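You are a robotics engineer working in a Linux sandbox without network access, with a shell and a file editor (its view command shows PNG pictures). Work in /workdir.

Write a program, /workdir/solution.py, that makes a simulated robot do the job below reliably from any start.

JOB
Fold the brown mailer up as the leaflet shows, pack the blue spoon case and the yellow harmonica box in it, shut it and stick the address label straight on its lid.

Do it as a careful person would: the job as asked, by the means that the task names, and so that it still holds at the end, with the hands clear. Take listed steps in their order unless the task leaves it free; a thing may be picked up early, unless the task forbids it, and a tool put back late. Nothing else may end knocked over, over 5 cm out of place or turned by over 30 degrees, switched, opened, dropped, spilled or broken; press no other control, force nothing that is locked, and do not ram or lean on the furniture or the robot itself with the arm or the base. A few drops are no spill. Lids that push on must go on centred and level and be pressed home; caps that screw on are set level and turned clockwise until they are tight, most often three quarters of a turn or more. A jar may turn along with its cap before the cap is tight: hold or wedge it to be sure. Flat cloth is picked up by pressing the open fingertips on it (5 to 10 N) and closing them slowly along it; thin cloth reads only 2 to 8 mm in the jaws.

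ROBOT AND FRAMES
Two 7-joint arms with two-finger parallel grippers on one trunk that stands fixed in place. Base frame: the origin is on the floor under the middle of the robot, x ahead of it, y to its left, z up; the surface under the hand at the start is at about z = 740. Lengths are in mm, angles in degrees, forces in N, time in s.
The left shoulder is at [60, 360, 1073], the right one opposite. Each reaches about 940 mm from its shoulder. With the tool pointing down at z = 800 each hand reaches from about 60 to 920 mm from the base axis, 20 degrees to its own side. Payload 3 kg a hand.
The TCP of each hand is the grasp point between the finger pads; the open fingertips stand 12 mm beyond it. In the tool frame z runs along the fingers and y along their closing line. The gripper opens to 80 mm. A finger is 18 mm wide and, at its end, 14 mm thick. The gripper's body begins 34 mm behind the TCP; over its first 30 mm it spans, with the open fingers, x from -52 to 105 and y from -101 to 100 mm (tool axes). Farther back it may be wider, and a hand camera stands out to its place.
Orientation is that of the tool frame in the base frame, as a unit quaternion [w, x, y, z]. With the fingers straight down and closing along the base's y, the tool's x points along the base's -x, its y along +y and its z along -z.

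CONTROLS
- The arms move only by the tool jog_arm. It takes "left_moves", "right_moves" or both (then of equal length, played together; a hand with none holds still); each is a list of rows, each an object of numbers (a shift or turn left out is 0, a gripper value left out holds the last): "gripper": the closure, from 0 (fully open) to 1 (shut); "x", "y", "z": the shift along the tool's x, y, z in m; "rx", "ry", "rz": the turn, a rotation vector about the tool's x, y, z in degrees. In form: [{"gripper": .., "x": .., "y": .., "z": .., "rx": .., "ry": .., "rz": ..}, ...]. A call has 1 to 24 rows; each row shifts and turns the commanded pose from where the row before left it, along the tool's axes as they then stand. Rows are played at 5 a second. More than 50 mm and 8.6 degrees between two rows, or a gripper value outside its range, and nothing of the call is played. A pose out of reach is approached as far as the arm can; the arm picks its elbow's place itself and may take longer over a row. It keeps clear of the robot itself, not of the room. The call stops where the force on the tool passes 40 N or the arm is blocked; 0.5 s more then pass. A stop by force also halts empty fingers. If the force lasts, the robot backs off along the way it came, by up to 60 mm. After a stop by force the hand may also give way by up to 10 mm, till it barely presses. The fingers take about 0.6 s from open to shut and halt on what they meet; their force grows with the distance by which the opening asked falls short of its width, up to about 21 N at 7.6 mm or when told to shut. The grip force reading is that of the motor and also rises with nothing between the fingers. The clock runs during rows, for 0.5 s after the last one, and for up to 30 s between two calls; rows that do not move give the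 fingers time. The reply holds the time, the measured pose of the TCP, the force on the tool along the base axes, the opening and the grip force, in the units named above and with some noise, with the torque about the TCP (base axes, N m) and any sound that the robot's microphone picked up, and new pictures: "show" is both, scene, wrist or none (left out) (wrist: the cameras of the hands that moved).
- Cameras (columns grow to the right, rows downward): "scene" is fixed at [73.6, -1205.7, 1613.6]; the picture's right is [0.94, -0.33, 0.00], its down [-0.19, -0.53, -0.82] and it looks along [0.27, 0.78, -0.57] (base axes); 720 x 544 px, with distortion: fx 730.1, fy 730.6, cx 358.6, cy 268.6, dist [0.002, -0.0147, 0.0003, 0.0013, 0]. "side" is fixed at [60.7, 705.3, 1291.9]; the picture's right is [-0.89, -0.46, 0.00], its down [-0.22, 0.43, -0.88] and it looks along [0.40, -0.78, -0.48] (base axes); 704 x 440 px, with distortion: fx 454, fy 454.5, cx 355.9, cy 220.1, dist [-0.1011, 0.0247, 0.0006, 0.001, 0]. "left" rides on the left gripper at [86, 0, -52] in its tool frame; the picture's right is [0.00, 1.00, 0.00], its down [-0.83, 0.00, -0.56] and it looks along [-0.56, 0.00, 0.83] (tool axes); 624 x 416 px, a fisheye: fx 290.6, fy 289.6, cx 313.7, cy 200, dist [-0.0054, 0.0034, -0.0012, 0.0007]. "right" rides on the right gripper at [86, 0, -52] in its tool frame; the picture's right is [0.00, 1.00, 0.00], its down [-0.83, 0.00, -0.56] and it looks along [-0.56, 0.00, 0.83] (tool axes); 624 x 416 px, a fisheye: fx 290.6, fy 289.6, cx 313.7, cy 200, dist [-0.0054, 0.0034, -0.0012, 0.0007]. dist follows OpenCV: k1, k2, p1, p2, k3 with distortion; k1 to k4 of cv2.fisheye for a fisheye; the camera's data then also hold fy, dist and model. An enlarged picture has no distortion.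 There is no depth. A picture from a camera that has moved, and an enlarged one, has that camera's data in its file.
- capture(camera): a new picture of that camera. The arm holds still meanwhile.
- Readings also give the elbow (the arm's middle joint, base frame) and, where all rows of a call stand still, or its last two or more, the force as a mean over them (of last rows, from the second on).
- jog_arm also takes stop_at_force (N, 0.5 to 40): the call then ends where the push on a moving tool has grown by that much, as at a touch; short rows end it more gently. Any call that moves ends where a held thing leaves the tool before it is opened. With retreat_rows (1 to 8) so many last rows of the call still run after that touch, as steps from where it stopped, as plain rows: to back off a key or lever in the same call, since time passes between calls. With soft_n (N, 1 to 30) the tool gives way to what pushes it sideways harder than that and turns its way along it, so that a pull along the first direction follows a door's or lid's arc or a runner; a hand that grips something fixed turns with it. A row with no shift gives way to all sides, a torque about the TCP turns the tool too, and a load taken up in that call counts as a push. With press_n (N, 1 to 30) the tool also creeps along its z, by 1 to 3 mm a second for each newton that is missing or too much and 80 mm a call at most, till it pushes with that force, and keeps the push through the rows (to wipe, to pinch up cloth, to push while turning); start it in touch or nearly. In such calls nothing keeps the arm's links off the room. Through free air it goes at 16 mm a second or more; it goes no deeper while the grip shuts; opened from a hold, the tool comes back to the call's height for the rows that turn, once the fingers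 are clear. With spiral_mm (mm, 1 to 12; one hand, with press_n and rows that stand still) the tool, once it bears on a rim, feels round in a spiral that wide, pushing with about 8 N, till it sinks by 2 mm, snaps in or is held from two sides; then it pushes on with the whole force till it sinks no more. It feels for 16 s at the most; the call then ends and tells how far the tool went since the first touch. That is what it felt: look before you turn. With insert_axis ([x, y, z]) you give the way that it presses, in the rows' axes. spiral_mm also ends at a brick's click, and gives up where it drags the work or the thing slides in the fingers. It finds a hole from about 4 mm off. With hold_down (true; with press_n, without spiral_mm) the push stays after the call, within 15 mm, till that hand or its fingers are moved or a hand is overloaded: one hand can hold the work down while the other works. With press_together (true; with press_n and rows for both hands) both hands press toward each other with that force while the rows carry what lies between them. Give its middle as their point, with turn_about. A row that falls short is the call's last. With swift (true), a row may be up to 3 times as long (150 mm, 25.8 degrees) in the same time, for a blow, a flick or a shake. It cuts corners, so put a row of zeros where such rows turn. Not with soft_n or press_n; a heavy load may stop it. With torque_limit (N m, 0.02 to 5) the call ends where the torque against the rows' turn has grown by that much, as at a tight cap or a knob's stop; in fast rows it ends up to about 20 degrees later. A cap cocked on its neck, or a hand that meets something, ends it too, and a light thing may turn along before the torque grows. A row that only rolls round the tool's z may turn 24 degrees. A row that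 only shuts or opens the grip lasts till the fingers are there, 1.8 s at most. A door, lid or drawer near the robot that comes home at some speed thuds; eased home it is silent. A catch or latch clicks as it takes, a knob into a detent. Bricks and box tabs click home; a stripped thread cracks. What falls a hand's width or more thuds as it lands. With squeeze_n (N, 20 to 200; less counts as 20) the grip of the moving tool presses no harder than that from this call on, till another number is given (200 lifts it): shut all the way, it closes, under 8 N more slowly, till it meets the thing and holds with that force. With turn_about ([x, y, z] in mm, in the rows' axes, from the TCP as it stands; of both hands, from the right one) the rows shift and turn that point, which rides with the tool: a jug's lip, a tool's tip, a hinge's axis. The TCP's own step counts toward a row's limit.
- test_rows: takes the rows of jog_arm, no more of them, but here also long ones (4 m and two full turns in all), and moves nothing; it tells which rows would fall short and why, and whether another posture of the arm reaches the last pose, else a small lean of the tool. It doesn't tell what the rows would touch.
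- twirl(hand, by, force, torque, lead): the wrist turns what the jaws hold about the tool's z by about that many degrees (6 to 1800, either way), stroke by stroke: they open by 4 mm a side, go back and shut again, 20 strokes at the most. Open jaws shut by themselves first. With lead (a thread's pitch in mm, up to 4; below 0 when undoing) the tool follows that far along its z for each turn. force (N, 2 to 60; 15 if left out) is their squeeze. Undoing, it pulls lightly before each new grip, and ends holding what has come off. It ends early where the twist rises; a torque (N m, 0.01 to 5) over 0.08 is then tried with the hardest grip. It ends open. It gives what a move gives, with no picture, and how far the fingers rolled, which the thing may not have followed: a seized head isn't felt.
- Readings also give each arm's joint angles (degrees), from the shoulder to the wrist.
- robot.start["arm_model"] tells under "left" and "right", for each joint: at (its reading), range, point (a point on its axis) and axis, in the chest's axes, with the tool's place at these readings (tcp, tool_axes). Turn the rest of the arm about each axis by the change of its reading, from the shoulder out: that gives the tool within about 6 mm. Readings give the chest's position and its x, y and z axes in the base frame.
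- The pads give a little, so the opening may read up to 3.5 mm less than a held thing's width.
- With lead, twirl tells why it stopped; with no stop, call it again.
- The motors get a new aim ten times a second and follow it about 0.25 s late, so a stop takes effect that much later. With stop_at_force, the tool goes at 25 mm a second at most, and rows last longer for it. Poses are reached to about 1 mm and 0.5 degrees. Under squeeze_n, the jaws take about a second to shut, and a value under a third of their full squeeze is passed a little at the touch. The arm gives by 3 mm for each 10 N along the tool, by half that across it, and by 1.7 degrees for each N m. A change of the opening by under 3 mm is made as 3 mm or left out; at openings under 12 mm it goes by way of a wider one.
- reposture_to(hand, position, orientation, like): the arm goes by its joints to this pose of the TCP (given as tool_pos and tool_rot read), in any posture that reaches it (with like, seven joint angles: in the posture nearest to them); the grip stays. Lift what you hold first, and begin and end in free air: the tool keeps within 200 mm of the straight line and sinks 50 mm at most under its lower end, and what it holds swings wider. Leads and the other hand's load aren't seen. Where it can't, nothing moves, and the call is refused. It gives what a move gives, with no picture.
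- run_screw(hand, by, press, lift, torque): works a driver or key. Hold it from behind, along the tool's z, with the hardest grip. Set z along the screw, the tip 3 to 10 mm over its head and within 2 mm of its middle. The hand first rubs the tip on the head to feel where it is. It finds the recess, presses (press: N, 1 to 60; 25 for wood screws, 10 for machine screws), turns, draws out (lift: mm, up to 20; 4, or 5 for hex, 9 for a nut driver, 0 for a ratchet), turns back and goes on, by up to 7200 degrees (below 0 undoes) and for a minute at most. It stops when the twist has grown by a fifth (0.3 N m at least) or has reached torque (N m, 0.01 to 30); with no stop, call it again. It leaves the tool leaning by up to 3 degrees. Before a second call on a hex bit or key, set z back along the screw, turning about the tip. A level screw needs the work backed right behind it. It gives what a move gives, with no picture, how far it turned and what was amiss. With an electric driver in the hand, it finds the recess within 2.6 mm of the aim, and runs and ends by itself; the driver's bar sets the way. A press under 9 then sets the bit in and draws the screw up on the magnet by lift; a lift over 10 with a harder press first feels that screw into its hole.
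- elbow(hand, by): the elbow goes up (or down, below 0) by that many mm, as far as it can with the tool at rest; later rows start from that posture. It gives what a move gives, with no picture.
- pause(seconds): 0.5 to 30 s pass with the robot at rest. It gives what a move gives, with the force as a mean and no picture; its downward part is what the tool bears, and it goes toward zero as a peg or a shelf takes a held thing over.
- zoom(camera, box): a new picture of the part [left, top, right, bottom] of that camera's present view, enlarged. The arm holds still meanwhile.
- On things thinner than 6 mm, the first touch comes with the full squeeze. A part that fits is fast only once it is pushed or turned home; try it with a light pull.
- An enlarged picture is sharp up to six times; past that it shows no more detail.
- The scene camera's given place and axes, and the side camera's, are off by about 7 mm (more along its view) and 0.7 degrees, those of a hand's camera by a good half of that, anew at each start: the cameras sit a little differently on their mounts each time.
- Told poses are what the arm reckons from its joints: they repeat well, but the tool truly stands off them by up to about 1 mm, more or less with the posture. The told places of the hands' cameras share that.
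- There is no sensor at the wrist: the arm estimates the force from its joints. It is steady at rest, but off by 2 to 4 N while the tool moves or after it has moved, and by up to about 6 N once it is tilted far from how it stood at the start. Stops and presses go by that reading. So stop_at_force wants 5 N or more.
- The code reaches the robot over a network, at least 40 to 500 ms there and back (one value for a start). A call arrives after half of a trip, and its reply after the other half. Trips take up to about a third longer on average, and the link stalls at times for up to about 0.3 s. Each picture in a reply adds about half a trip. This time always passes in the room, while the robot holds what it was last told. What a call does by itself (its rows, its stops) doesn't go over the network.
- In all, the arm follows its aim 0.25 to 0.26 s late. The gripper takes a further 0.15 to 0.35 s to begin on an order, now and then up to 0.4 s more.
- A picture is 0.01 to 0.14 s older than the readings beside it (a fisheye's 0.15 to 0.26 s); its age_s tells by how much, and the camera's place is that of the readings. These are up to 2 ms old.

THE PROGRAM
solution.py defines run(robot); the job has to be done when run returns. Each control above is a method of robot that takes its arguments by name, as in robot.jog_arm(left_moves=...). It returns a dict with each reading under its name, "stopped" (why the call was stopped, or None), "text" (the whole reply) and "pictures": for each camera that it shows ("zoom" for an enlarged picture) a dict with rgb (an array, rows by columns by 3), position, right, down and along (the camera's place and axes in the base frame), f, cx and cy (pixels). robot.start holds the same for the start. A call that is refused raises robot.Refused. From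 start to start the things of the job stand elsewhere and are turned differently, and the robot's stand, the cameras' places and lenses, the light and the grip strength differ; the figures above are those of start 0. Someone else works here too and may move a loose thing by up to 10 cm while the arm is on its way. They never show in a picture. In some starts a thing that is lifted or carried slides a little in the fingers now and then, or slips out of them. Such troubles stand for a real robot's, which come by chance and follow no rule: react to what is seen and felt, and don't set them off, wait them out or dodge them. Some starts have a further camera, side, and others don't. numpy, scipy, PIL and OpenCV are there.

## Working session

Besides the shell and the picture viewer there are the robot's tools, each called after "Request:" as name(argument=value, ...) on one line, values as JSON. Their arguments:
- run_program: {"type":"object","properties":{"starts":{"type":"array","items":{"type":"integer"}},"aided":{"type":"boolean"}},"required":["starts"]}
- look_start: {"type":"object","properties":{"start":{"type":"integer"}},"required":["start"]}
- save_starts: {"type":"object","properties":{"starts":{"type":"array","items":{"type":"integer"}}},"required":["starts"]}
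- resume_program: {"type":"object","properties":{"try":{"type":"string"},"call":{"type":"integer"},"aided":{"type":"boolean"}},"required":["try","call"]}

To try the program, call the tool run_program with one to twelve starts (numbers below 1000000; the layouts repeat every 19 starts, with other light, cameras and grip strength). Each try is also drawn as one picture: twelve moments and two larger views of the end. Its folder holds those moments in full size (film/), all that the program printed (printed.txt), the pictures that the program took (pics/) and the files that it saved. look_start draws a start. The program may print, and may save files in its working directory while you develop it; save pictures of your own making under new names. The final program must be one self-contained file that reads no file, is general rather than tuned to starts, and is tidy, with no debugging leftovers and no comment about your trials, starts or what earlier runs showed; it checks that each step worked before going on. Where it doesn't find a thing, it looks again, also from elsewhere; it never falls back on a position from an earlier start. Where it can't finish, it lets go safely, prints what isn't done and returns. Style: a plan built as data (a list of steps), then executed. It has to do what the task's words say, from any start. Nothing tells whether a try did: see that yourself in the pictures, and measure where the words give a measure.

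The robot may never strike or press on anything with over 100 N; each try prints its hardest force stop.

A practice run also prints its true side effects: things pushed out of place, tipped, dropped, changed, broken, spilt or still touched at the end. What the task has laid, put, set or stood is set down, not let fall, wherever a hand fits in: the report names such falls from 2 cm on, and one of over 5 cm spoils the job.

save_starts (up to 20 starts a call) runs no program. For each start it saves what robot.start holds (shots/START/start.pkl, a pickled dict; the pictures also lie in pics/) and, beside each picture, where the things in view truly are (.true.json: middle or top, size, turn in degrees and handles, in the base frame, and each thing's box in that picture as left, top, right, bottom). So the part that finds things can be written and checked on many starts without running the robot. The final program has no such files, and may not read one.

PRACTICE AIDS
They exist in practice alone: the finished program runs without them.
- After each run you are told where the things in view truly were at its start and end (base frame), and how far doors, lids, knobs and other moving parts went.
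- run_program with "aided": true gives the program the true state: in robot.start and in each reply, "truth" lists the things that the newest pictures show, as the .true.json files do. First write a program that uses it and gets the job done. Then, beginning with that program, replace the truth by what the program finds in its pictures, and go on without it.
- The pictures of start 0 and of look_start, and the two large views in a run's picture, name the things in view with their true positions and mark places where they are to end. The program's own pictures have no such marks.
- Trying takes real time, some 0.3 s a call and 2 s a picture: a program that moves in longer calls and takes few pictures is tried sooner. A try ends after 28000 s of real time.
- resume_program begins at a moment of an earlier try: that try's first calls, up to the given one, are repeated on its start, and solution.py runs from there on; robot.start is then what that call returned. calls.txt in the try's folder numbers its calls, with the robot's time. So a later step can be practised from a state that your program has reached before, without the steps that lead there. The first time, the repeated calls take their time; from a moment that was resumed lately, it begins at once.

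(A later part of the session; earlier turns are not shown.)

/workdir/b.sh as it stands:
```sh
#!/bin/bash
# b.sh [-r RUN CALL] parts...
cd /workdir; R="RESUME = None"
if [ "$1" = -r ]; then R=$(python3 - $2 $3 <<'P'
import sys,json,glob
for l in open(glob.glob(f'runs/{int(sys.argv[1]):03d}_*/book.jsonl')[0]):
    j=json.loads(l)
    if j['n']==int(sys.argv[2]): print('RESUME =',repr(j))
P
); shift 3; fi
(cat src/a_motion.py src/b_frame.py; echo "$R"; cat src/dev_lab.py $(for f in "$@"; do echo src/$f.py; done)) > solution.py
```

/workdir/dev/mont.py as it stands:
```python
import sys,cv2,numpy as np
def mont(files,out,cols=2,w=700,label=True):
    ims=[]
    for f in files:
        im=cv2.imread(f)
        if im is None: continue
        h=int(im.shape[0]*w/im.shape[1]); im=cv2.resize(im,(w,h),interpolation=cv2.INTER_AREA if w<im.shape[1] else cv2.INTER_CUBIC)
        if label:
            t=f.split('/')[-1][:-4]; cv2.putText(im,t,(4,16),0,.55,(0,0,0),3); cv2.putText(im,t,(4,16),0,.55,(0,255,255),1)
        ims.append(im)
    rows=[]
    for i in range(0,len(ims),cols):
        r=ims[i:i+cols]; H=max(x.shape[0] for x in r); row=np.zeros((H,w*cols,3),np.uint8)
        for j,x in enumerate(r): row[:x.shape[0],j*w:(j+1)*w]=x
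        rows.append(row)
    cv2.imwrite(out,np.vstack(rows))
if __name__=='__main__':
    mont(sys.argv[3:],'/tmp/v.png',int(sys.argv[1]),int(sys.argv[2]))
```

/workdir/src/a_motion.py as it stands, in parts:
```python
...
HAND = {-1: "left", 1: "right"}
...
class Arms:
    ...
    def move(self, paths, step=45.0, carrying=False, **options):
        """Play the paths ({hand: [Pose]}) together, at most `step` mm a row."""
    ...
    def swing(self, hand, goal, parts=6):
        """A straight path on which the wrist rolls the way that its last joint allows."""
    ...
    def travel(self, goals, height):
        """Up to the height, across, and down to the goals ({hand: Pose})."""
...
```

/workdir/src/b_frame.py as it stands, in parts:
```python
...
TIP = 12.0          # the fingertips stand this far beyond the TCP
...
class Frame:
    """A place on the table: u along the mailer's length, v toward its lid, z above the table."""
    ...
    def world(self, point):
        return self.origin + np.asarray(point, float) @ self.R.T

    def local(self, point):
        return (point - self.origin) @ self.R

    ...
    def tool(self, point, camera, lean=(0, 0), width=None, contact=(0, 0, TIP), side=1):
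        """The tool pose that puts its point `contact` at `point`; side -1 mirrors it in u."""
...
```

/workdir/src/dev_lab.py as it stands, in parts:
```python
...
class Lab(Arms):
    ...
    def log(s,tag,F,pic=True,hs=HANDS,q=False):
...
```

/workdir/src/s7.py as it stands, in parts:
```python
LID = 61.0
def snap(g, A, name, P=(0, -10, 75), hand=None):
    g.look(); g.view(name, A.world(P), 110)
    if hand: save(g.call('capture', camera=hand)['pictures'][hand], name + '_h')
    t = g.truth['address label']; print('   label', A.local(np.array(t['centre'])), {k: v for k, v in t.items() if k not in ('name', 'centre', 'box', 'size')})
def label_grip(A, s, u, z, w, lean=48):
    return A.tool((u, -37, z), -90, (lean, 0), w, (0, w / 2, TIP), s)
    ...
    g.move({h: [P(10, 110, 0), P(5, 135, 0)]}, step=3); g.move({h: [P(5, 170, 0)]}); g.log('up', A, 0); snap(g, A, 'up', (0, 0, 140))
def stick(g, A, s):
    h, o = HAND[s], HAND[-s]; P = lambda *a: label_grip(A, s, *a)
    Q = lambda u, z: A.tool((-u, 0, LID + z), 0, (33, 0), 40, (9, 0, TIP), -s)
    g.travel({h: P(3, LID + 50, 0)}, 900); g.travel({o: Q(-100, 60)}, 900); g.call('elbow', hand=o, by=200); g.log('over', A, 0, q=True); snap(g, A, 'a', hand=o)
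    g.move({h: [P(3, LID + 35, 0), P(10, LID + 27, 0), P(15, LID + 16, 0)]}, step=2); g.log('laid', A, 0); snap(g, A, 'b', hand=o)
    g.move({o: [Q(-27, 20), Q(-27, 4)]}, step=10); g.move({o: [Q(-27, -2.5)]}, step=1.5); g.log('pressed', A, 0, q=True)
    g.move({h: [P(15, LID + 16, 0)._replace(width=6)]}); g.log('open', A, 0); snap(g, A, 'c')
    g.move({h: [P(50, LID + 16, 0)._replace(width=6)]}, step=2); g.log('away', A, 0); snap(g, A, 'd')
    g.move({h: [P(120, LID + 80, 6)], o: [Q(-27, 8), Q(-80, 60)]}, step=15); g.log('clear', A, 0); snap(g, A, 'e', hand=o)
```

View /tmp/v.png

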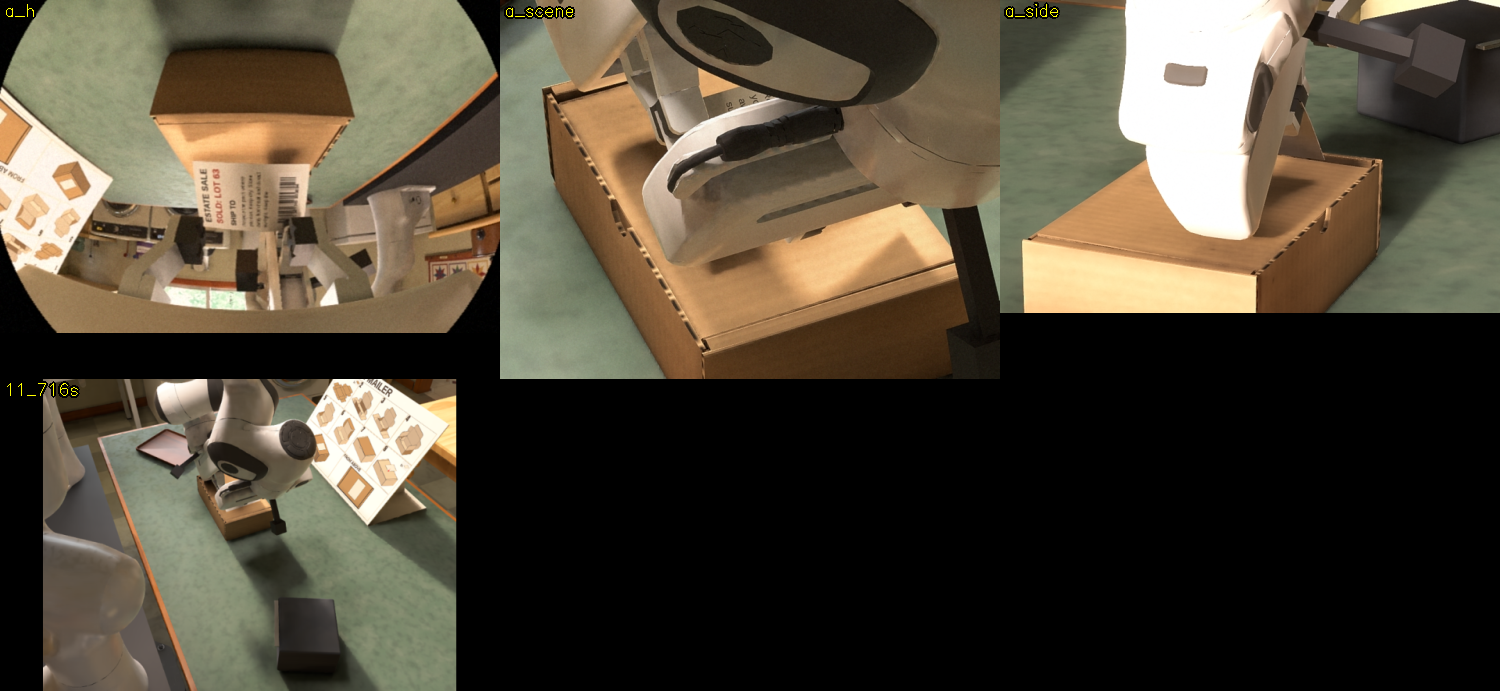

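```bash
cd /workdir; python3 - <<'E'
s=open('src/s7.py').read()
s=s[:s.index('def stick')]+'''
def stick(g, A, s):
    h, o = HAND[s], HAND[-s]; P = lambda u, z: label_grip(A, s, u, LID + z, 0, 32)
    Q = lambda v, z: A.tool((6, v, LID + z), 90, (0, 35), 16, (9, 0, TIP), -s)
    g.move({o: [A.tool((-140, 60, LID + 80), 0, (20, 0), 40, side=s)._replace(p=g.aim[o].p + A.R @ (-s * 50, 60, 20), R=g.aim[o].R)]})
    g.move({h: [P(-7, 58)]}); g.move({o: g.swing(o, Q(120, 70))}); g.log('over', A, 0, q=True); snap(g, A, 'a', hand=o)
    g.move({h: [P(-7, 44), P(3, 36), P(9, 24)]}, step=2); g.log('laid', A, 0); snap(g, A, 'b', hand=o)
    g.move({o: [Q(38, 35)]}, step=15); g.move({o: [Q(38, 4)]}, step=5); g.move({o: [Q(38, -2.5)]}, step=1.5); g.log('pressed', A, 0, q=True); snap(g, A, 'c', hand=o)
    g.move({h: [P(9, 24)._replace(width=8)]}); g.log('open', A, 0); snap(g, A, 'd', hand=o)
    g.move({h: [P(45, 24)._replace(width=8)]}, step=2); g.log('away', A, 0); snap(g, A, 'e', hand=o)
    g.move({h: [P(140, 80)._replace(width=8)], o: [Q(38, 8), Q(70, 60)]}, step=15); g.log('clear', A, 0); snap(g, A, 'f', hand=o)
'''
open('src/s7.py','w').write(s)
E
cat > src/t8.py <<'E'
def run(robot):
    g = Lab(robot); F = Frame(467, -4, -90)
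    stick(g, Frame(*F.world((20, 1, 0))[:2], -90), -1)
E
./b.sh -r 67 443 s7 t8
```

```text
(no output)
```

Request:
resume_program(try="067_start10", call=443, aided=true)

```text
start 10: the program ran to its end; ended at 759 s after 40 calls; force stops 0; side effects: none; picture: runs/068_start10/film.png
truly, at the start (base frame, mm): brown mailer middle [423.0, 22.0, 741.0], turned -108.0 degrees; blue spoon case middle [384.0, 392.0, 756.0], turned -146.0 degrees; brown mailer inside top [426.0, 20.0, 743.0], turned -108.0 degrees; yellow harmonica box middle [429.0, 317.0, 757.0], turned -153.0 degrees; address label middle [398.0, -409.0, 815.0], turned -118.0 degrees; sold tray middle [406.0, 354.0, 745.0], turned -149.0 degrees; mailer leaflet middle [856.0, -1.0, 873.0], turned -94.0 degrees; brown mailer tuck flap middle [683.0, -63.0, 741.0], turned to -0.0 degrees (shut 90.0, open 0.0); brown mailer right lid wing middle [566.0, -144.0, 741.0], turned to 0.0 degrees (shut 90.0, open 0.0); brown mailer left inner wall middle [484.0, 210.0, 741.0], turned to 0.0 degrees (shut 90.0, open 0.0); brown mailer lid middle [599.0, -35.0, 741.0], turned to 0.0 degrees (shut 90.0, open 0.0); brown mailer left wall top middle [474.0, 179.0, 741.0], turned to 0.0 degrees (shut 90.0, open 0.0); brown mailer left outer wall middle [463.0, 148.0, 741.0], turned to 0.0 degrees (shut 90.0, open 0.0); brown mailer left front ear middle [374.0, 172.0, 741.0], turned to -0.0 degrees (shut 90.0, open 0.0); brown mailer right back ear middle [471.0, -129.0, 741.0], turned to 0.0 degrees (shut 90.0, open 0.0); brown mailer back wall middle [512.0, -7.0, 741.0], turned to -0.0 degrees (shut 90.0, open 0.0)
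truly, at the end (base frame, mm): brown mailer middle [466.0, -4.0, 741.0], turned -91.0 degrees; address label middle [464.0, -27.0, 800.0], turned -95.0 degrees; brown mailer left wall top middle [468.0, 96.0, 801.0], turned to 89.4 degrees (shut 90.0, open 0.0); brown mailer lid middle [468.0, -4.0, 798.0], turned to 91.5 degrees (shut 90.0, open 0.0); brown mailer back wall middle [530.0, -5.0, 771.0], turned to 90.4 degrees (shut 90.0, open 0.0); brown mailer left lid wing middle [468.0, 86.0, 777.0], turned to 95.5 degrees (shut 90.0, open 0.0); brown mailer left outer wall middle [468.0, 100.0, 771.0], turned to 89.5 degrees (shut 90.0, open 0.0); brown mailer left inner wall middle [468.0, 93.0, 772.0], turned to 89.9 degrees (shut 90.0, open 0.0); brown mailer right wall top middle [465.0, -104.0, 801.0], turned to 79.5 degrees (shut 90.0, open 0.0); brown mailer right back ear middle [500.0, -104.0, 770.0], turned to 89.6 degrees (shut 90.0, open 0.0); brown mailer right lid wing middle [466.0, -94.0, 777.0], turned to 95.3 degrees (shut 90.0, open 0.0); brown mailer right inner wall middle [465.0, -100.0, 773.0], turned to 99.7 degrees (shut 90.0, open 0.0); brown mailer right outer wall middle [465.0, -107.0, 771.0], turned to 89.6 degrees (shut 90.0, open 0.0); brown mailer tuck flap middle [405.0, -3.0, 770.0], turned to 88.0 degrees (shut 90.0, open 0.0); brown mailer front wall middle [402.0, -3.0, 771.0], turned to 90.1 degrees (shut 90.0, open 0.0); sold tray middle [406.0, 354.0, 745.0], turned -149.0 degrees
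truly, parts that move: brown mailer tuck flap turns from 90 (shut) to 0 (open) degrees: -0 at the start, -0 to 88.6 on the way, 88 at the end; brown mailer right lid wing turns from 90 (shut) to 0 (open) degrees: 0 at the start, 0 to 95.3 on the way, 95.3 at the end; brown mailer left inner wall turns from 90 (shut) to 0 (open) degrees: 0 at the start, 0 to 89.9 on the way, 89.9 at the end; brown mailer lid turns from 90 (shut) to 0 (open) degrees: 0 at the start, 0 to 91.5 on the way, 91.5 at the end; brown mailer left wall top turns from 90 (shut) to 0 (open) degrees: 0 at the start, 0 to 89.4 on the way, 89.4 at the end; brown mailer left outer wall turns from 90 (shut) to 0 (open) degrees: 0 at the start, 0 to 89.5 on the way, 89.5 at the end; brown mailer left front ear turns from 90 (shut) to 0 (open) degrees: -0 at the start, -0 to 89.6 on the way, 89.6 at the end; brown mailer right back ear turns from 90 (shut) to 0 (open) degrees: 0 at the start, 0 to 89.6 on the way, 89.6 at the end
[446] over   L[2.8 -38.1 130. ] F[0 -1 1] w0 q[30 16 17 136 73 18 -23] R[3.7 120. 148.2] F[4 0 1] w16 q[39  47 -16  76  25  93 -163] box[-20 -1  1] -90 0 
   label [ 15.  -1. 101.] {'yaw': -89.0, 'tilt': 61, 'foot_top_z': [811.0, 872.0]}
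[452] laid   L[-13.1 -38.  95.5] F[1 -2 0] w0 R[4.1 120.2 148.1] F[4 0 1] w16 box[-20 -1  1] -90 0 
   label [ 7. -1. 78.] {'yaw': -89.0, 'tilt': 28, 'foot_top_z': [799.0, 838.0]}
[460] pressed L[-13. -37.6 95.9] F[0 1 -1] w0 q[28 20 18 135 80 17 -33] R[3.6 38.3 77.6] F[4 -3 7] w16 q[40  40 -11  98  24  76 -163] box[-20 -1  1] -90 0 
   label [ 8. -2. 79.] {'yaw': -89.0, 'tilt': 26, 'foot_top_z': [801.0, 837.0]}
[466] open   L[-12.4 -38.3 96.2] F[1 0 -1] w9 R[3.8 38.6 76.8] F[2 -2 4] w16 box[-20 -1  1] -90 0 
   label [ 6. -2. 80.] {'yaw': -90.0, 'tilt': 19, 'foot_top_z': [800.0, 839.0]}
[472] away   L[-49.6 -38.3 97.5] F[1 -1 0] w9 R[3.8 38.4 76.8] F[3 -2 6] w16 box[-20 -2  1] -91 0 
   label [ 3. -4. 60.] {'yaw': -95.0, 'tilt': 2, 'foot_top_z': [798.0, 802.0]}
[478] clear  L[-144.4 -38.7 152.5] F[1 -2 1] w9 R[4.3 69.1 138.7] F[4 -1 0] w16 box[-20 -2  1] -91 0 
   label [ 3. -4. 60.] {'yaw': -95.0, 'tilt': 2, 'foot_top_z': [798.0, 802.0]}
```

```bash
cd /workdir; d=runs/068_start10; python3 dev/mont.py 3 500 $d/{b,c,d,e,f}_h.png $d/f_side.png $d/{b,c,d}_side.png
```

```text
(no output)
```

View /tmp/v.png

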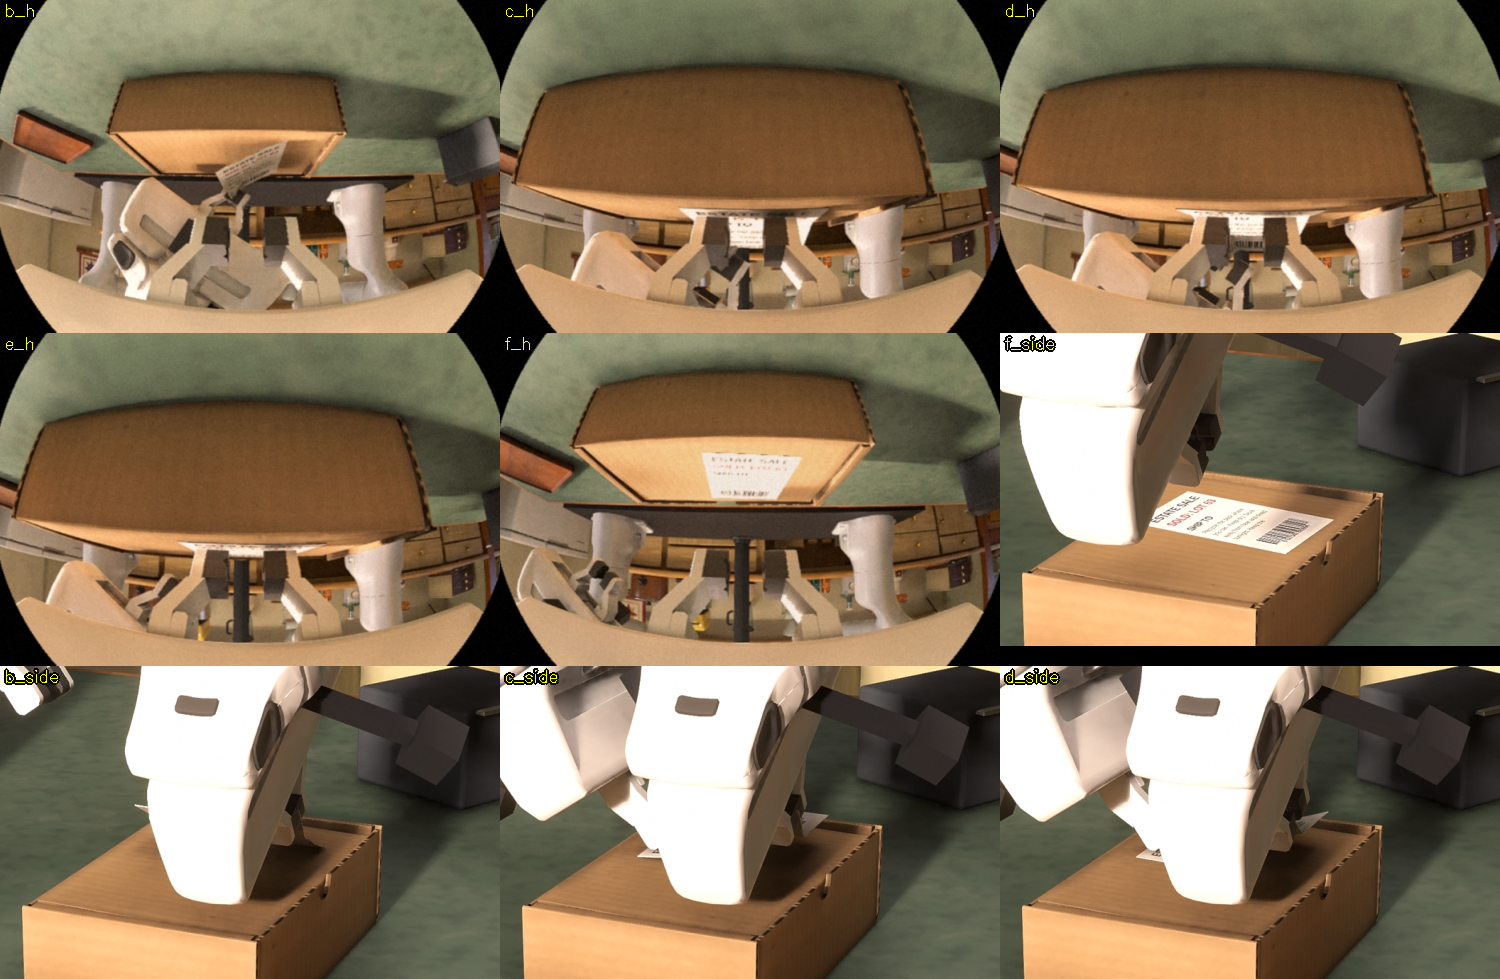

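```bash
cd /workdir; cat >> src/s7.py <<'E'

def stick2(g, A, s):
    h, o = HAND[s], HAND[-s]; P = lambda u, z, dv=0, w=0: label_grip(Frame(*A.world((0, dv, 0))[:2], A.yaw), s, u, LID + z, 0, 32)._replace(width=w)
    Q = lambda v, z: A.tool((4, v, LID + z), 90, (0, 35), 26, (9, 0, TIP), -s)
    g.move({o: [Q(36, 35)]}, step=15); g.move({o: [Q(36, 4)]}, step=5); g.move({o: [Q(36, -4)]}, step=1.5); g.log('pressed', A, 0); snap(g, A, 'c')
    g.move({h: [P(9, 24, 0, 8)]}); g.log('open', A, 0); snap(g, A, 'd')
    g.move({h: [P(16, 22, -28, 8)]}, step=2); g.log('away', A, 0); snap(g, A, 'e')
    g.move({h: [P(30, 40, -35, 8), P(160, 90, -35, 8)], o: [Q(36, 8), Q(36, 40)]}, step=15); g.log('clear', A, 0); snap(g, A, 'f')
    T = lambda u, v, z: A.tool((u, v, LID + z - 1.5 + v * .026), 0, (0, 0), 0, side=-s)
    g.travel({o: T(0, 0, 10)}, 850); g.move({o: [T(0, 0, -3)]}, step=1.5); g.log('mid', A, 0)
    for v in (33, 0, -33):
        way = []
        for u in (-24, -8, 8, 24): way += [T(u, v, 4), T(u, v, 4), T(u, v, 0), T(u, v, -3), T(u, v, -3), T(u, v, -3), T(u, v, 4), T(u, v, 4)]
        g.move({o: [T(*A.local(g.aim[o].p)[:2] * (-s, 1), 4)] + way[:-2]}); g.log('row', A, 0)
    g.move({o: [T(24, -33, 10), T(60, 0, 100)]}); snap(g, A, 'g', hand=o)
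E
sed -i 's/stick(/stick2(/' src/t8.py; grep -n "jog\|45[0-9]" runs/068_start10/calls.txt | sed -n '/^45[0-9]/p' | tr '\n' ';'
./b.sh -r 68 457 s7 t8
```

```text
450:450 719.6 s zoom;451:451 720.3 s capture;452:452 725.7 s jog_arm;453:453 726.1 s capture;454:454 726.7 s capture;455:455 727.2 s zoom;456:456 728.1 s zoom;457:457 728.8 s capture;458:458 731.2 s jog_arm;459:459 733.5 s jog_arm;
```

Request:
resume_program(try="068_start10", call=457, aided=true)

```text
start 10: the program ran to its end; ended at 793 s after 36 calls; force stops 0; side effects: none; picture: runs/069_start10/film.png
truly, at the start (base frame, mm): brown mailer middle [423.0, 22.0, 741.0], turned -108.0 degrees; blue spoon case middle [384.0, 392.0, 756.0], turned -146.0 degrees; brown mailer inside top [426.0, 20.0, 743.0], turned -108.0 degrees; yellow harmonica box middle [429.0, 317.0, 757.0], turned -153.0 degrees; address label middle [398.0, -409.0, 815.0], turned -118.0 degrees; sold tray middle [406.0, 354.0, 745.0], turned -149.0 degrees; mailer leaflet middle [856.0, -1.0, 873.0], turned -94.0 degrees; brown mailer tuck flap middle [683.0, -63.0, 741.0], turned to -0.0 degrees (shut 90.0, open 0.0); brown mailer right lid wing middle [566.0, -144.0, 741.0], turned to 0.0 degrees (shut 90.0, open 0.0); brown mailer left inner wall middle [484.0, 210.0, 741.0], turned to 0.0 degrees (shut 90.0, open 0.0); brown mailer lid middle [599.0, -35.0, 741.0], turned to 0.0 degrees (shut 90.0, open 0.0); brown mailer left wall top middle [474.0, 179.0, 741.0], turned to 0.0 degrees (shut 90.0, open 0.0); brown mailer left outer wall middle [463.0, 148.0, 741.0], turned to 0.0 degrees (shut 90.0, open 0.0); brown mailer left front ear middle [374.0, 172.0, 741.0], turned to -0.0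 degrees (shut 90.0, open 0.0); brown mailer right back ear middle [471.0, -129.0, 741.0], turned to 0.0 degrees (shut 90.0, open 0.0); brown mailer back wall middle [512.0, -7.0, 741.0], turned to -0.0 degrees (shut 90.0, open 0.0)
truly, at the end (base frame, mm): brown mailer middle [469.0, -1.0, 741.0], turned -91.0 degrees; address label middle [466.0, -29.0, 800.0], turned -90.0 degrees; brown mailer right wall top middle [467.0, -101.0, 801.0], turned to 79.3 degrees (shut 90.0, open 0.0); brown mailer left wall top middle [471.0, 99.0, 801.0], turned to 89.3 degrees (shut 90.0, open 0.0); brown mailer right lid wing middle [467.0, -91.0, 776.0], turned to 95.3 degrees (shut 90.0, open 0.0); brown mailer lid middle [470.0, -1.0, 798.0], turned to 91.5 degrees (shut 90.0, open 0.0); brown mailer right inner wall middle [467.0, -98.0, 773.0], turned to 99.9 degrees (shut 90.0, open 0.0); brown mailer right outer wall middle [467.0, -105.0, 771.0], turned to 89.6 degrees (shut 90.0, open 0.0); brown mailer left lid wing middle [471.0, 89.0, 776.0], turned to 95.4 degrees (shut 90.0, open 0.0); brown mailer left outer wall middle [471.0, 102.0, 771.0], turned to 89.5 degrees (shut 90.0, open 0.0); brown mailer left inner wall middle [471.0, 95.0, 772.0], turned to 90.0 degrees (shut 90.0, open 0.0); brown mailer back wall middle [533.0, -3.0, 771.0], turned to 90.6 degrees (shut 90.0, open 0.0); brown mailer tuck flap middle [408.0, 0.0, 770.0], turned to 88.0 degrees (shut 90.0, open 0.0); brown mailer front wall middle [405.0, 0.0, 771.0], turned to 89.8 degrees (shut 90.0, open 0.0); sold tray middle [406.0, 354.0, 745.0], turned -149.0 degrees; label feeder middle [430.0, -426.0, 777.0], turned -117.0 degrees
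truly, parts that move: brown mailer tuck flap turns from 90 (shut) to 0 (open) degrees: -0 at the start, -0 to 88.6 on the way, 88 at the end; brown mailer right lid wing turns from 90 (shut) to 0 (open) degrees: 0 at the start, 0 to 95.3 on the way, 95.3 at the end; brown mailer left inner wall turns from 90 (shut) to 0 (open) degrees: 0 at the start, 0 to 90 on the way, 90 at the end; brown mailer lid turns from 90 (shut) to 0 (open) degrees: 0 at the start, 0 to 91.5 on the way, 91.5 at the end; brown mailer left wall top turns from 90 (shut) to 0 (open) degrees: 0 at the start, 0 to 89.4 on the way, 89.3 at the end; brown mailer left outer wall turns from 90 (shut) to 0 (open) degrees: 0 at the start, 0 to 89.5 on the way, 89.5 at the end; brown mailer left front ear turns from 90 (shut) to 0 (open) degrees: -0 at the start, -0 to 89.6 on the way, 89.6 at the end; brown mailer right back ear turns from 90 (shut) to 0 (open) degrees: 0 at the start, 0 to 0 on the way, 0 at the end
[460] pressed L[-13.2 -37.4 95.8] F[0 2 -1] w0 R[1.8 36.2 77.2] F[5 -2 12] w26 box[-20 -1  1] -90 0 
   label [ 8. -2. 79.] {'yaw': -89.0, 'tilt': 30, 'foot_top_z': [801.0, 837.0]}
[465] open   L[-12.9 -38.8 96. ] F[-1 -2 0] w9 R[1.3 36.4 76.7] F[4 0 9] w26 box[-22 -1  1] -91 0 
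   label [ 6. -2. 79.] {'yaw': -90.0, 'tilt': 19, 'foot_top_z': [800.0, 838.0]}
[470] away   L[-19.9 -66.9 93.6] F[0 -1 0] w9 R[1.4 36.4 76.7] F[4 0 8] w26 box[-22 -1  1] -91 0 
   label [ 6. -4. 60.] {'yaw': -90.0, 'tilt': 1, 'foot_top_z': [799.0, 802.0]}
[475] clear  L[-164.6 -73.7 161.4] F[-1 -1 0] w9 R[2.1 35.8 117.9] F[5 0 0] w26 box[-22 -1  1] -91 0 
   label [ 6. -4. 60.] {'yaw': -90.0, 'tilt': 2, 'foot_top_z': [798.0, 802.0]}
[481] mid   L[-164.2 -73.7 161.3] F[2 0 -1] w9 R[-1.6 0.8 72.9] F[1 -1 6] w0 box[-22 -1  1] -91 0 
[483] row   L[-164.2 -73.8 161.3] F[0 -1 0] w9 R[21.6 33.7 74. ] F[2 -1 7] w0 box[-22  0  1] -91 0 
[485] row   L[-164.2 -73.7 161.3] F[1 -1 1] w9 R[22.1 1.3 72.8] F[0 -1 5] w0 box[-23  1  1] -91 0 riwal=100
[487] row   L[-164.2 -73.7 161.3] F[1 -1 0] w9 R[21.6 -32.4 71.6] F[1 -2 5] w0 box[-23  1  1] -91 0 
   label [ 5. -2. 60.] {'yaw': -90.0, 'tilt': 2, 'foot_top_z': [798.0, 802.0]}
```

```bash
cd /workdir; ls; ls src dev; cat b.sh; cat src/a_motion.py src/b_frame.py src/dev_lab.py
```

```text
b.sh
dev
pics
rect_leaf.py
runs
shots
solution.py
src
start0
summ.py
dev:
base.py
dry.py
e1.py
e2.py
e3.py
e4.py
e5.py
geo.py
kin.py
lab_ik.py
mont.py
ortho.py
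pairs.py
tops.py

src:
a_motion.py
b_frame.py
dev_lab.py
s1.py
s2.py
s3.py
s4.py
s5.py
s6.py
s7.py
t1.py
t2.py
t3.py
t4.py
t5.py
t6.py
t7.py
t8.py
#!/bin/bash
# b.sh [-r RUN CALL] parts...
cd /workdir; R="RESUME = None"
if [ "$1" = -r ]; then R=$(python3 - $2 $3 <<'P'
import sys,json,glob
for l in open(glob.glob(f'runs/{int(sys.argv[1]):03d}_*/book.jsonl')[0]):
    j=json.loads(l)
    if j['n']==int(sys.argv[2]): print('RESUME =',repr(j))
P
); shift 3; fi
(cat src/a_motion.py src/b_frame.py; echo "$R"; cat src/dev_lab.py $(for f in "$@"; do echo src/$f.py; done)) > solution.py
import copy
import math
import re
from collections import namedtuple

import cv2
import numpy as np
from scipy.spatial.transform import Rotation

HANDS = ("left", "right")
SIDE = {"left": -1, "right": 1}
HAND = {-1: "left", 1: "right"}
UP = np.array([0.0, 0.0, 1.0])

Pose = namedtuple("Pose", "p R width")


class Trouble(Exception):
    """A step did not do what it should."""


def sin(deg):
    return np.sin(np.radians(deg))


def cos(deg):
    return np.cos(np.radians(deg))


def turn(x=0.0, y=0.0, z=0.0):
    """Rotation matrix of a rotation vector given in degrees."""
    return Rotation.from_rotvec([x, y, z], degrees=True).as_matrix()


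def turn_of(R):
    return Rotation.from_matrix(R).as_rotvec(degrees=True)


def wrap(deg, period=360.0):
    return (deg + period / 2) % period - period / 2


def attitude(camera, lean=(0.0, 0.0)):
    """Fingers down, hand camera toward the azimuth `camera`, wrist leant along `lean` (degrees)."""
    return turn(-lean[1], lean[0]) @ turn(z=camera) @ np.diag([1.0, -1.0, -1.0])


class Arms:
    """Turns lists of tool poses into jog rows and keeps the commanded poses."""

    def __init__(self, robot):
        self.robot = robot
        self.state = robot.start
        self.aim = {h: self.pose(h) for h in HANDS}

    def pose(self, hand):
        w, x, y, z = self.state[hand + "_tool_rot"]
        return Pose(np.array(self.state[hand + "_tool_pos"], float),
                    Rotation.from_quat([x, y, z, w]).as_matrix(), self.state[hand + "_width"])

    def force(self, hand):
        return np.array(self.state[hand + "_contact_force"], float)

    def call(self, control, **arguments):
        reply = getattr(self.robot, control)(**arguments)
        if "left_tool_pos" in reply:
            self.state = reply
        return reply

    def move(self, paths, step=45.0, carrying=False, **options):
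        """Play the paths ({hand: [Pose]}) together, at most `step` mm a row."""
        stops = {h: [] for h in paths}
        last = dict(self.aim)
        for i in range(max(map(len, paths.values()))):
            goal = {h: path[min(i, len(path) - 1)] for h, path in paths.items()}
            swing = {h: turn_of(last[h].R.T @ g.R) for h, g in goal.items()}
            rows = max(max(np.linalg.norm(g.p - last[h].p) / step, np.linalg.norm(swing[h]) / 8.0)
                       for h, g in goal.items())
            rows = max(1, math.ceil(rows - 1e-6))
            for h, g in goal.items():
                a = last[h]
                stops[h] += [Pose(a.p + (g.p - a.p) * k / rows, a.R @ turn(*swing[h] * k / rows), g.width)
                             for k in range(1, rows + 1)]
                last[h] = g
        done, count, halts = 0, len(next(iter(stops.values()))), 0
        while done < count:
            size = math.ceil((count - done) / math.ceil((count - done) / 24))
            moves = {h + "_moves": [self.row(h, s) for s in stops[h][done:done + size]] for h in paths}
            reply = self.call("jog_arm", **moves, **options)
            why = reply["stopped"]
            miss = max(np.linalg.norm(self.pose(h).p - self.aim[h].p) for h in paths)
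            if why or miss > 16 or "out of reach" in reply["text"]:
                self.settle(paths)
                halts += 1
                lost = why and "left the tool" in why and not carrying
                if lost and halts < 5:      # card that slid off a pad
                    done += int(re.search(r"in row (\d+)", reply["text"]).group(1)) - 1
                    continue
                if why or miss > 16:
                    raise Trouble(why or "an arm fell short of its pose")
            done += size

    def row(self, hand, goal):
        at = self.aim[hand]
        numbers = np.r_[at.R.T @ (goal.p - at.p) / 1000, turn_of(at.R.T @ goal.R)]
        row = dict(zip(("x", "y", "z", "rx", "ry", "rz"), map(float, numbers)))
        if goal.width is not None:
            row["gripper"] = float(np.clip(1 - goal.width / 80, 0, 1))
        self.aim[hand] = goal
        return row

    def settle(self, hands):
        """After a stop the arms aim where they stand."""
        self.aim.update({h: self.pose(h)._replace(width=None) for h in hands})

    def shifted(self, hand, shift, width=None):
        at = self.aim[hand]
        return Pose(at.p + shift, at.R, width)

    def swing(self, hand, goal, parts=6):
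        """A straight path on which the wrist rolls the way that its last joint allows."""
        def split(R):
            axis = np.cross(-UP, R[:, 2])
            size = np.linalg.norm(axis)
            tilt = axis / (size + 1e-12) * math.degrees(math.atan2(size, -R[2, 2]))
            x = turn(*-tilt) @ R[:, 0]
            roll = SIDE[hand] * math.degrees(math.atan2(-x[1], -x[0]))
            return np.r_[tilt, 180 + SIDE[hand] * (wrap(roll - 80) + 80)]
        at = self.aim[hand]
        a, b = split(at.R), split(goal.R)
        path = []
        for f in np.linspace(0, 1, parts + 1)[1:]:
            c = a + (b - a) * f
            path.append(Pose(at.p + (goal.p - at.p) * f, turn(*c[:3]) @ attitude(c[3]), goal.width))
        return path

    def travel(self, goals, height):
        """Up to the height, across, and down to the goals ({hand: Pose})."""
        paths = {}
        for hand, goal in goals.items():
            at = self.aim[hand]
            top = Pose(np.r_[at.p[:2], max(at.p[2], height)], at.R, None)
            self.aim[hand] = top
            across = self.swing(hand, goal._replace(p=np.r_[goal.p[:2], max(goal.p[2], height)]))
            self.aim[hand] = at
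            paths[hand] = [top] + across + [goal]
        self.move(paths)




TABLE = 740.0
TIP = 12.0          # the fingertips stand this far beyond the TCP
BOARD = 2.8


class Frame:
    """A place on the table: u along the mailer's length, v toward its lid, z above the table."""

    def __init__(self, x, y, yaw):
        self.origin = np.array([x, y, TABLE])
        self.yaw = yaw
        self.R = turn(z=yaw)

    def world(self, point):
        return self.origin + np.asarray(point, float) @ self.R.T

    def local(self, point):
        return (point - self.origin) @ self.R

    def tipped(self, about, u=0.0, v=0.0):
        """This frame turned round its point `about` by so many degrees about u and v."""
        other = copy.copy(self)
        other.R = self.R @ turn(u, v)
        other.origin = self.world(about) - other.R @ np.asarray(about, float)
        return other

    def tool(self, point, camera, lean=(0, 0), width=None, contact=(0, 0, TIP), side=1):
        """The tool pose that puts its point `contact` at `point`; side -1 mirrors it in u."""
        R = attitude(camera, lean)
        p = np.asarray(point, float) - R @ contact
        if side < 0:
            p, R = p * [-1, 1, 1], np.diag([-1, 1, 1]) @ R @ np.diag([1, -1, 1])
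        return Pose(self.world(p), self.R @ R, width)

import json
from PIL import Image
np.set_printoptions(precision=1, suppress=True, linewidth=170)
def save(p,name):
    Image.fromarray(p['rgb']).save(name+'.png')
    json.dump({k:(v.tolist() if hasattr(v,'tolist') else v) for k,v in p.items() if k!='rgb'},open(name+'.json','w'))
def project(c,P):
    d=np.asarray(P,float)-np.asarray(c['position'])
    x,y,z=d@np.asarray(c['right']),d@np.asarray(c['down']),d@np.asarray(c['along'])
    k=c.get('dist'); m=c.get('model')
    if m=='fisheye':
        r=np.hypot(x,y)+1e-9; t=np.arctan2(r,z); t2=t*t
        td=t*(1+t2*(k[0]+t2*(k[1]+t2*(k[2]+t2*k[3])))); a,b=x/r*td,y/r*td
    else:
        z=np.maximum(z,1e-3); a,b=x/z,y/z
        if m=='radial':
            r2=np.minimum(a*a+b*b,2); g=1+r2*(k[0]+r2*(k[1]+r2*k[4]))
            a,b=a*g+2*k[2]*a*b+k[3]*(r2+2*a*a),b*g+k[2]*(r2+2*b*b)+2*k[3]*a*b
    return np.stack([c['cx']+c['f']*a,c['cy']+c.get('fy',c['f'])*b],-1)
class Lab(Arms):
    def __init__(s,robot):
        super().__init__(robot); s.truth={}; s.n=0; s.prev={}; s.cams={}; s.note(robot.start); s.heard=[]; s.book={}
        if RESUME:
            s.n=RESUME['n']; s.truth={**RESUME['truth'],**s.truth}; s.prev=RESUME['prev']; s.F=Frame(*RESUME['F']) if RESUME['F'] else None
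            s.aim={h:Pose(np.array(a[0]),np.array(a[1]),None) for h,a in RESUME['aim'].items()}
    def note(s,r):
        s.cams.update(r.get('pictures') or {})
        t=r.get('truth')
        if t:
            if isinstance(t,dict): t=t.get('things',t)
            for x in t: s.truth[x['name']]=x
    def call(s,control,**a):
        r=super().call(control,**a); s.n+=1; s.note(r); s.keep()
        extra=[l for l in r['text'].split('\n') if l.strip() and not l.startswith(('truth','time:','left_','right_','chest ','left joints','right joints','stops so far'))]
        if extra and control not in('capture','zoom','elbow'): print(f'  TEXT[{s.n}]',' | '.join(extra)[:300])
        return r
    F=None
    def keep(s):
        with open('book.jsonl','a') as f:
            f.write(json.dumps({'n':s.n,'truth':s.truth,'prev':s.prev,'F':[*s.F.origin[:2],s.F.yaw] if s.F else None,'aim':{h:[a.p.tolist(),a.R.tolist()] for h,a in s.aim.items()}})+'\n')
    def look(s):
        for c in ('scene','side'):
            try: s.call('capture',camera=c)
            except s.robot.Refused: pass
    def true_box(s):
        m=s.truth['brown mailer']; return Frame(m['centre'][0],m['centre'][1],m['yaw'])
    def log(s,tag,F,pic=True,hs=HANDS,q=False):
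        s.F=F
        if pic is True: s.look()
        elif pic: s.call('capture',camera=pic)
        o=f'[{s.n}] {tag:8s}'
        for h in hs:
            o+=f' {h[0].upper()}{F.local(s.pose(h).p)} F{(F.R.T@s.force(h)).round().astype(int)} w{s.state[h+"_width"]:.0f}'
            if q: o+=f' q{np.round(s.state[h+"_joint angles"]).astype(int)}'
        now={k.replace('brown mailer ',''):v['now'] for k,v in s.truth.items() if 'now' in v}
        m=s.truth.get('brown mailer')
        if m: o+=f" box{F.local(np.array(m['centre'],float)).round().astype(int)} {m['yaw']:.0f} {m.get('tilt')}"
        ab=lambda k:''.join(w[0] if i<len(k.split())-1 else w[:3] for i,w in enumerate(k.split()))
        o+=' '+' '.join(f'{ab(k)}={v:.0f}' for k,v in now.items() if abs(v-s.prev.get(k,0))>.9); s.prev.update({k:v for k,v in now.items() if abs(v-s.prev.get(k,0))>.9})
        print(o.replace('  ',' ').replace('[ ','['))
    def view(s,name,P,w=170,cams=('scene','side')):
        for cam in cams:
            if cam not in s.cams: continue
            c=s.cams[cam]; q=project(c,P); k=w*c['f']/np.linalg.norm(P-c['position'])
            H,W=c['rgb'].shape[:2]
            box=[max(q[0]-k,0),max(q[1]-k*.8,0),min(q[0]+k,W),min(q[1]+k*.8,H)]
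            save(s.call('zoom',camera=cam,box=[int(b) for b in box])['pictures']['zoom'],f'{name}_{cam}')
```

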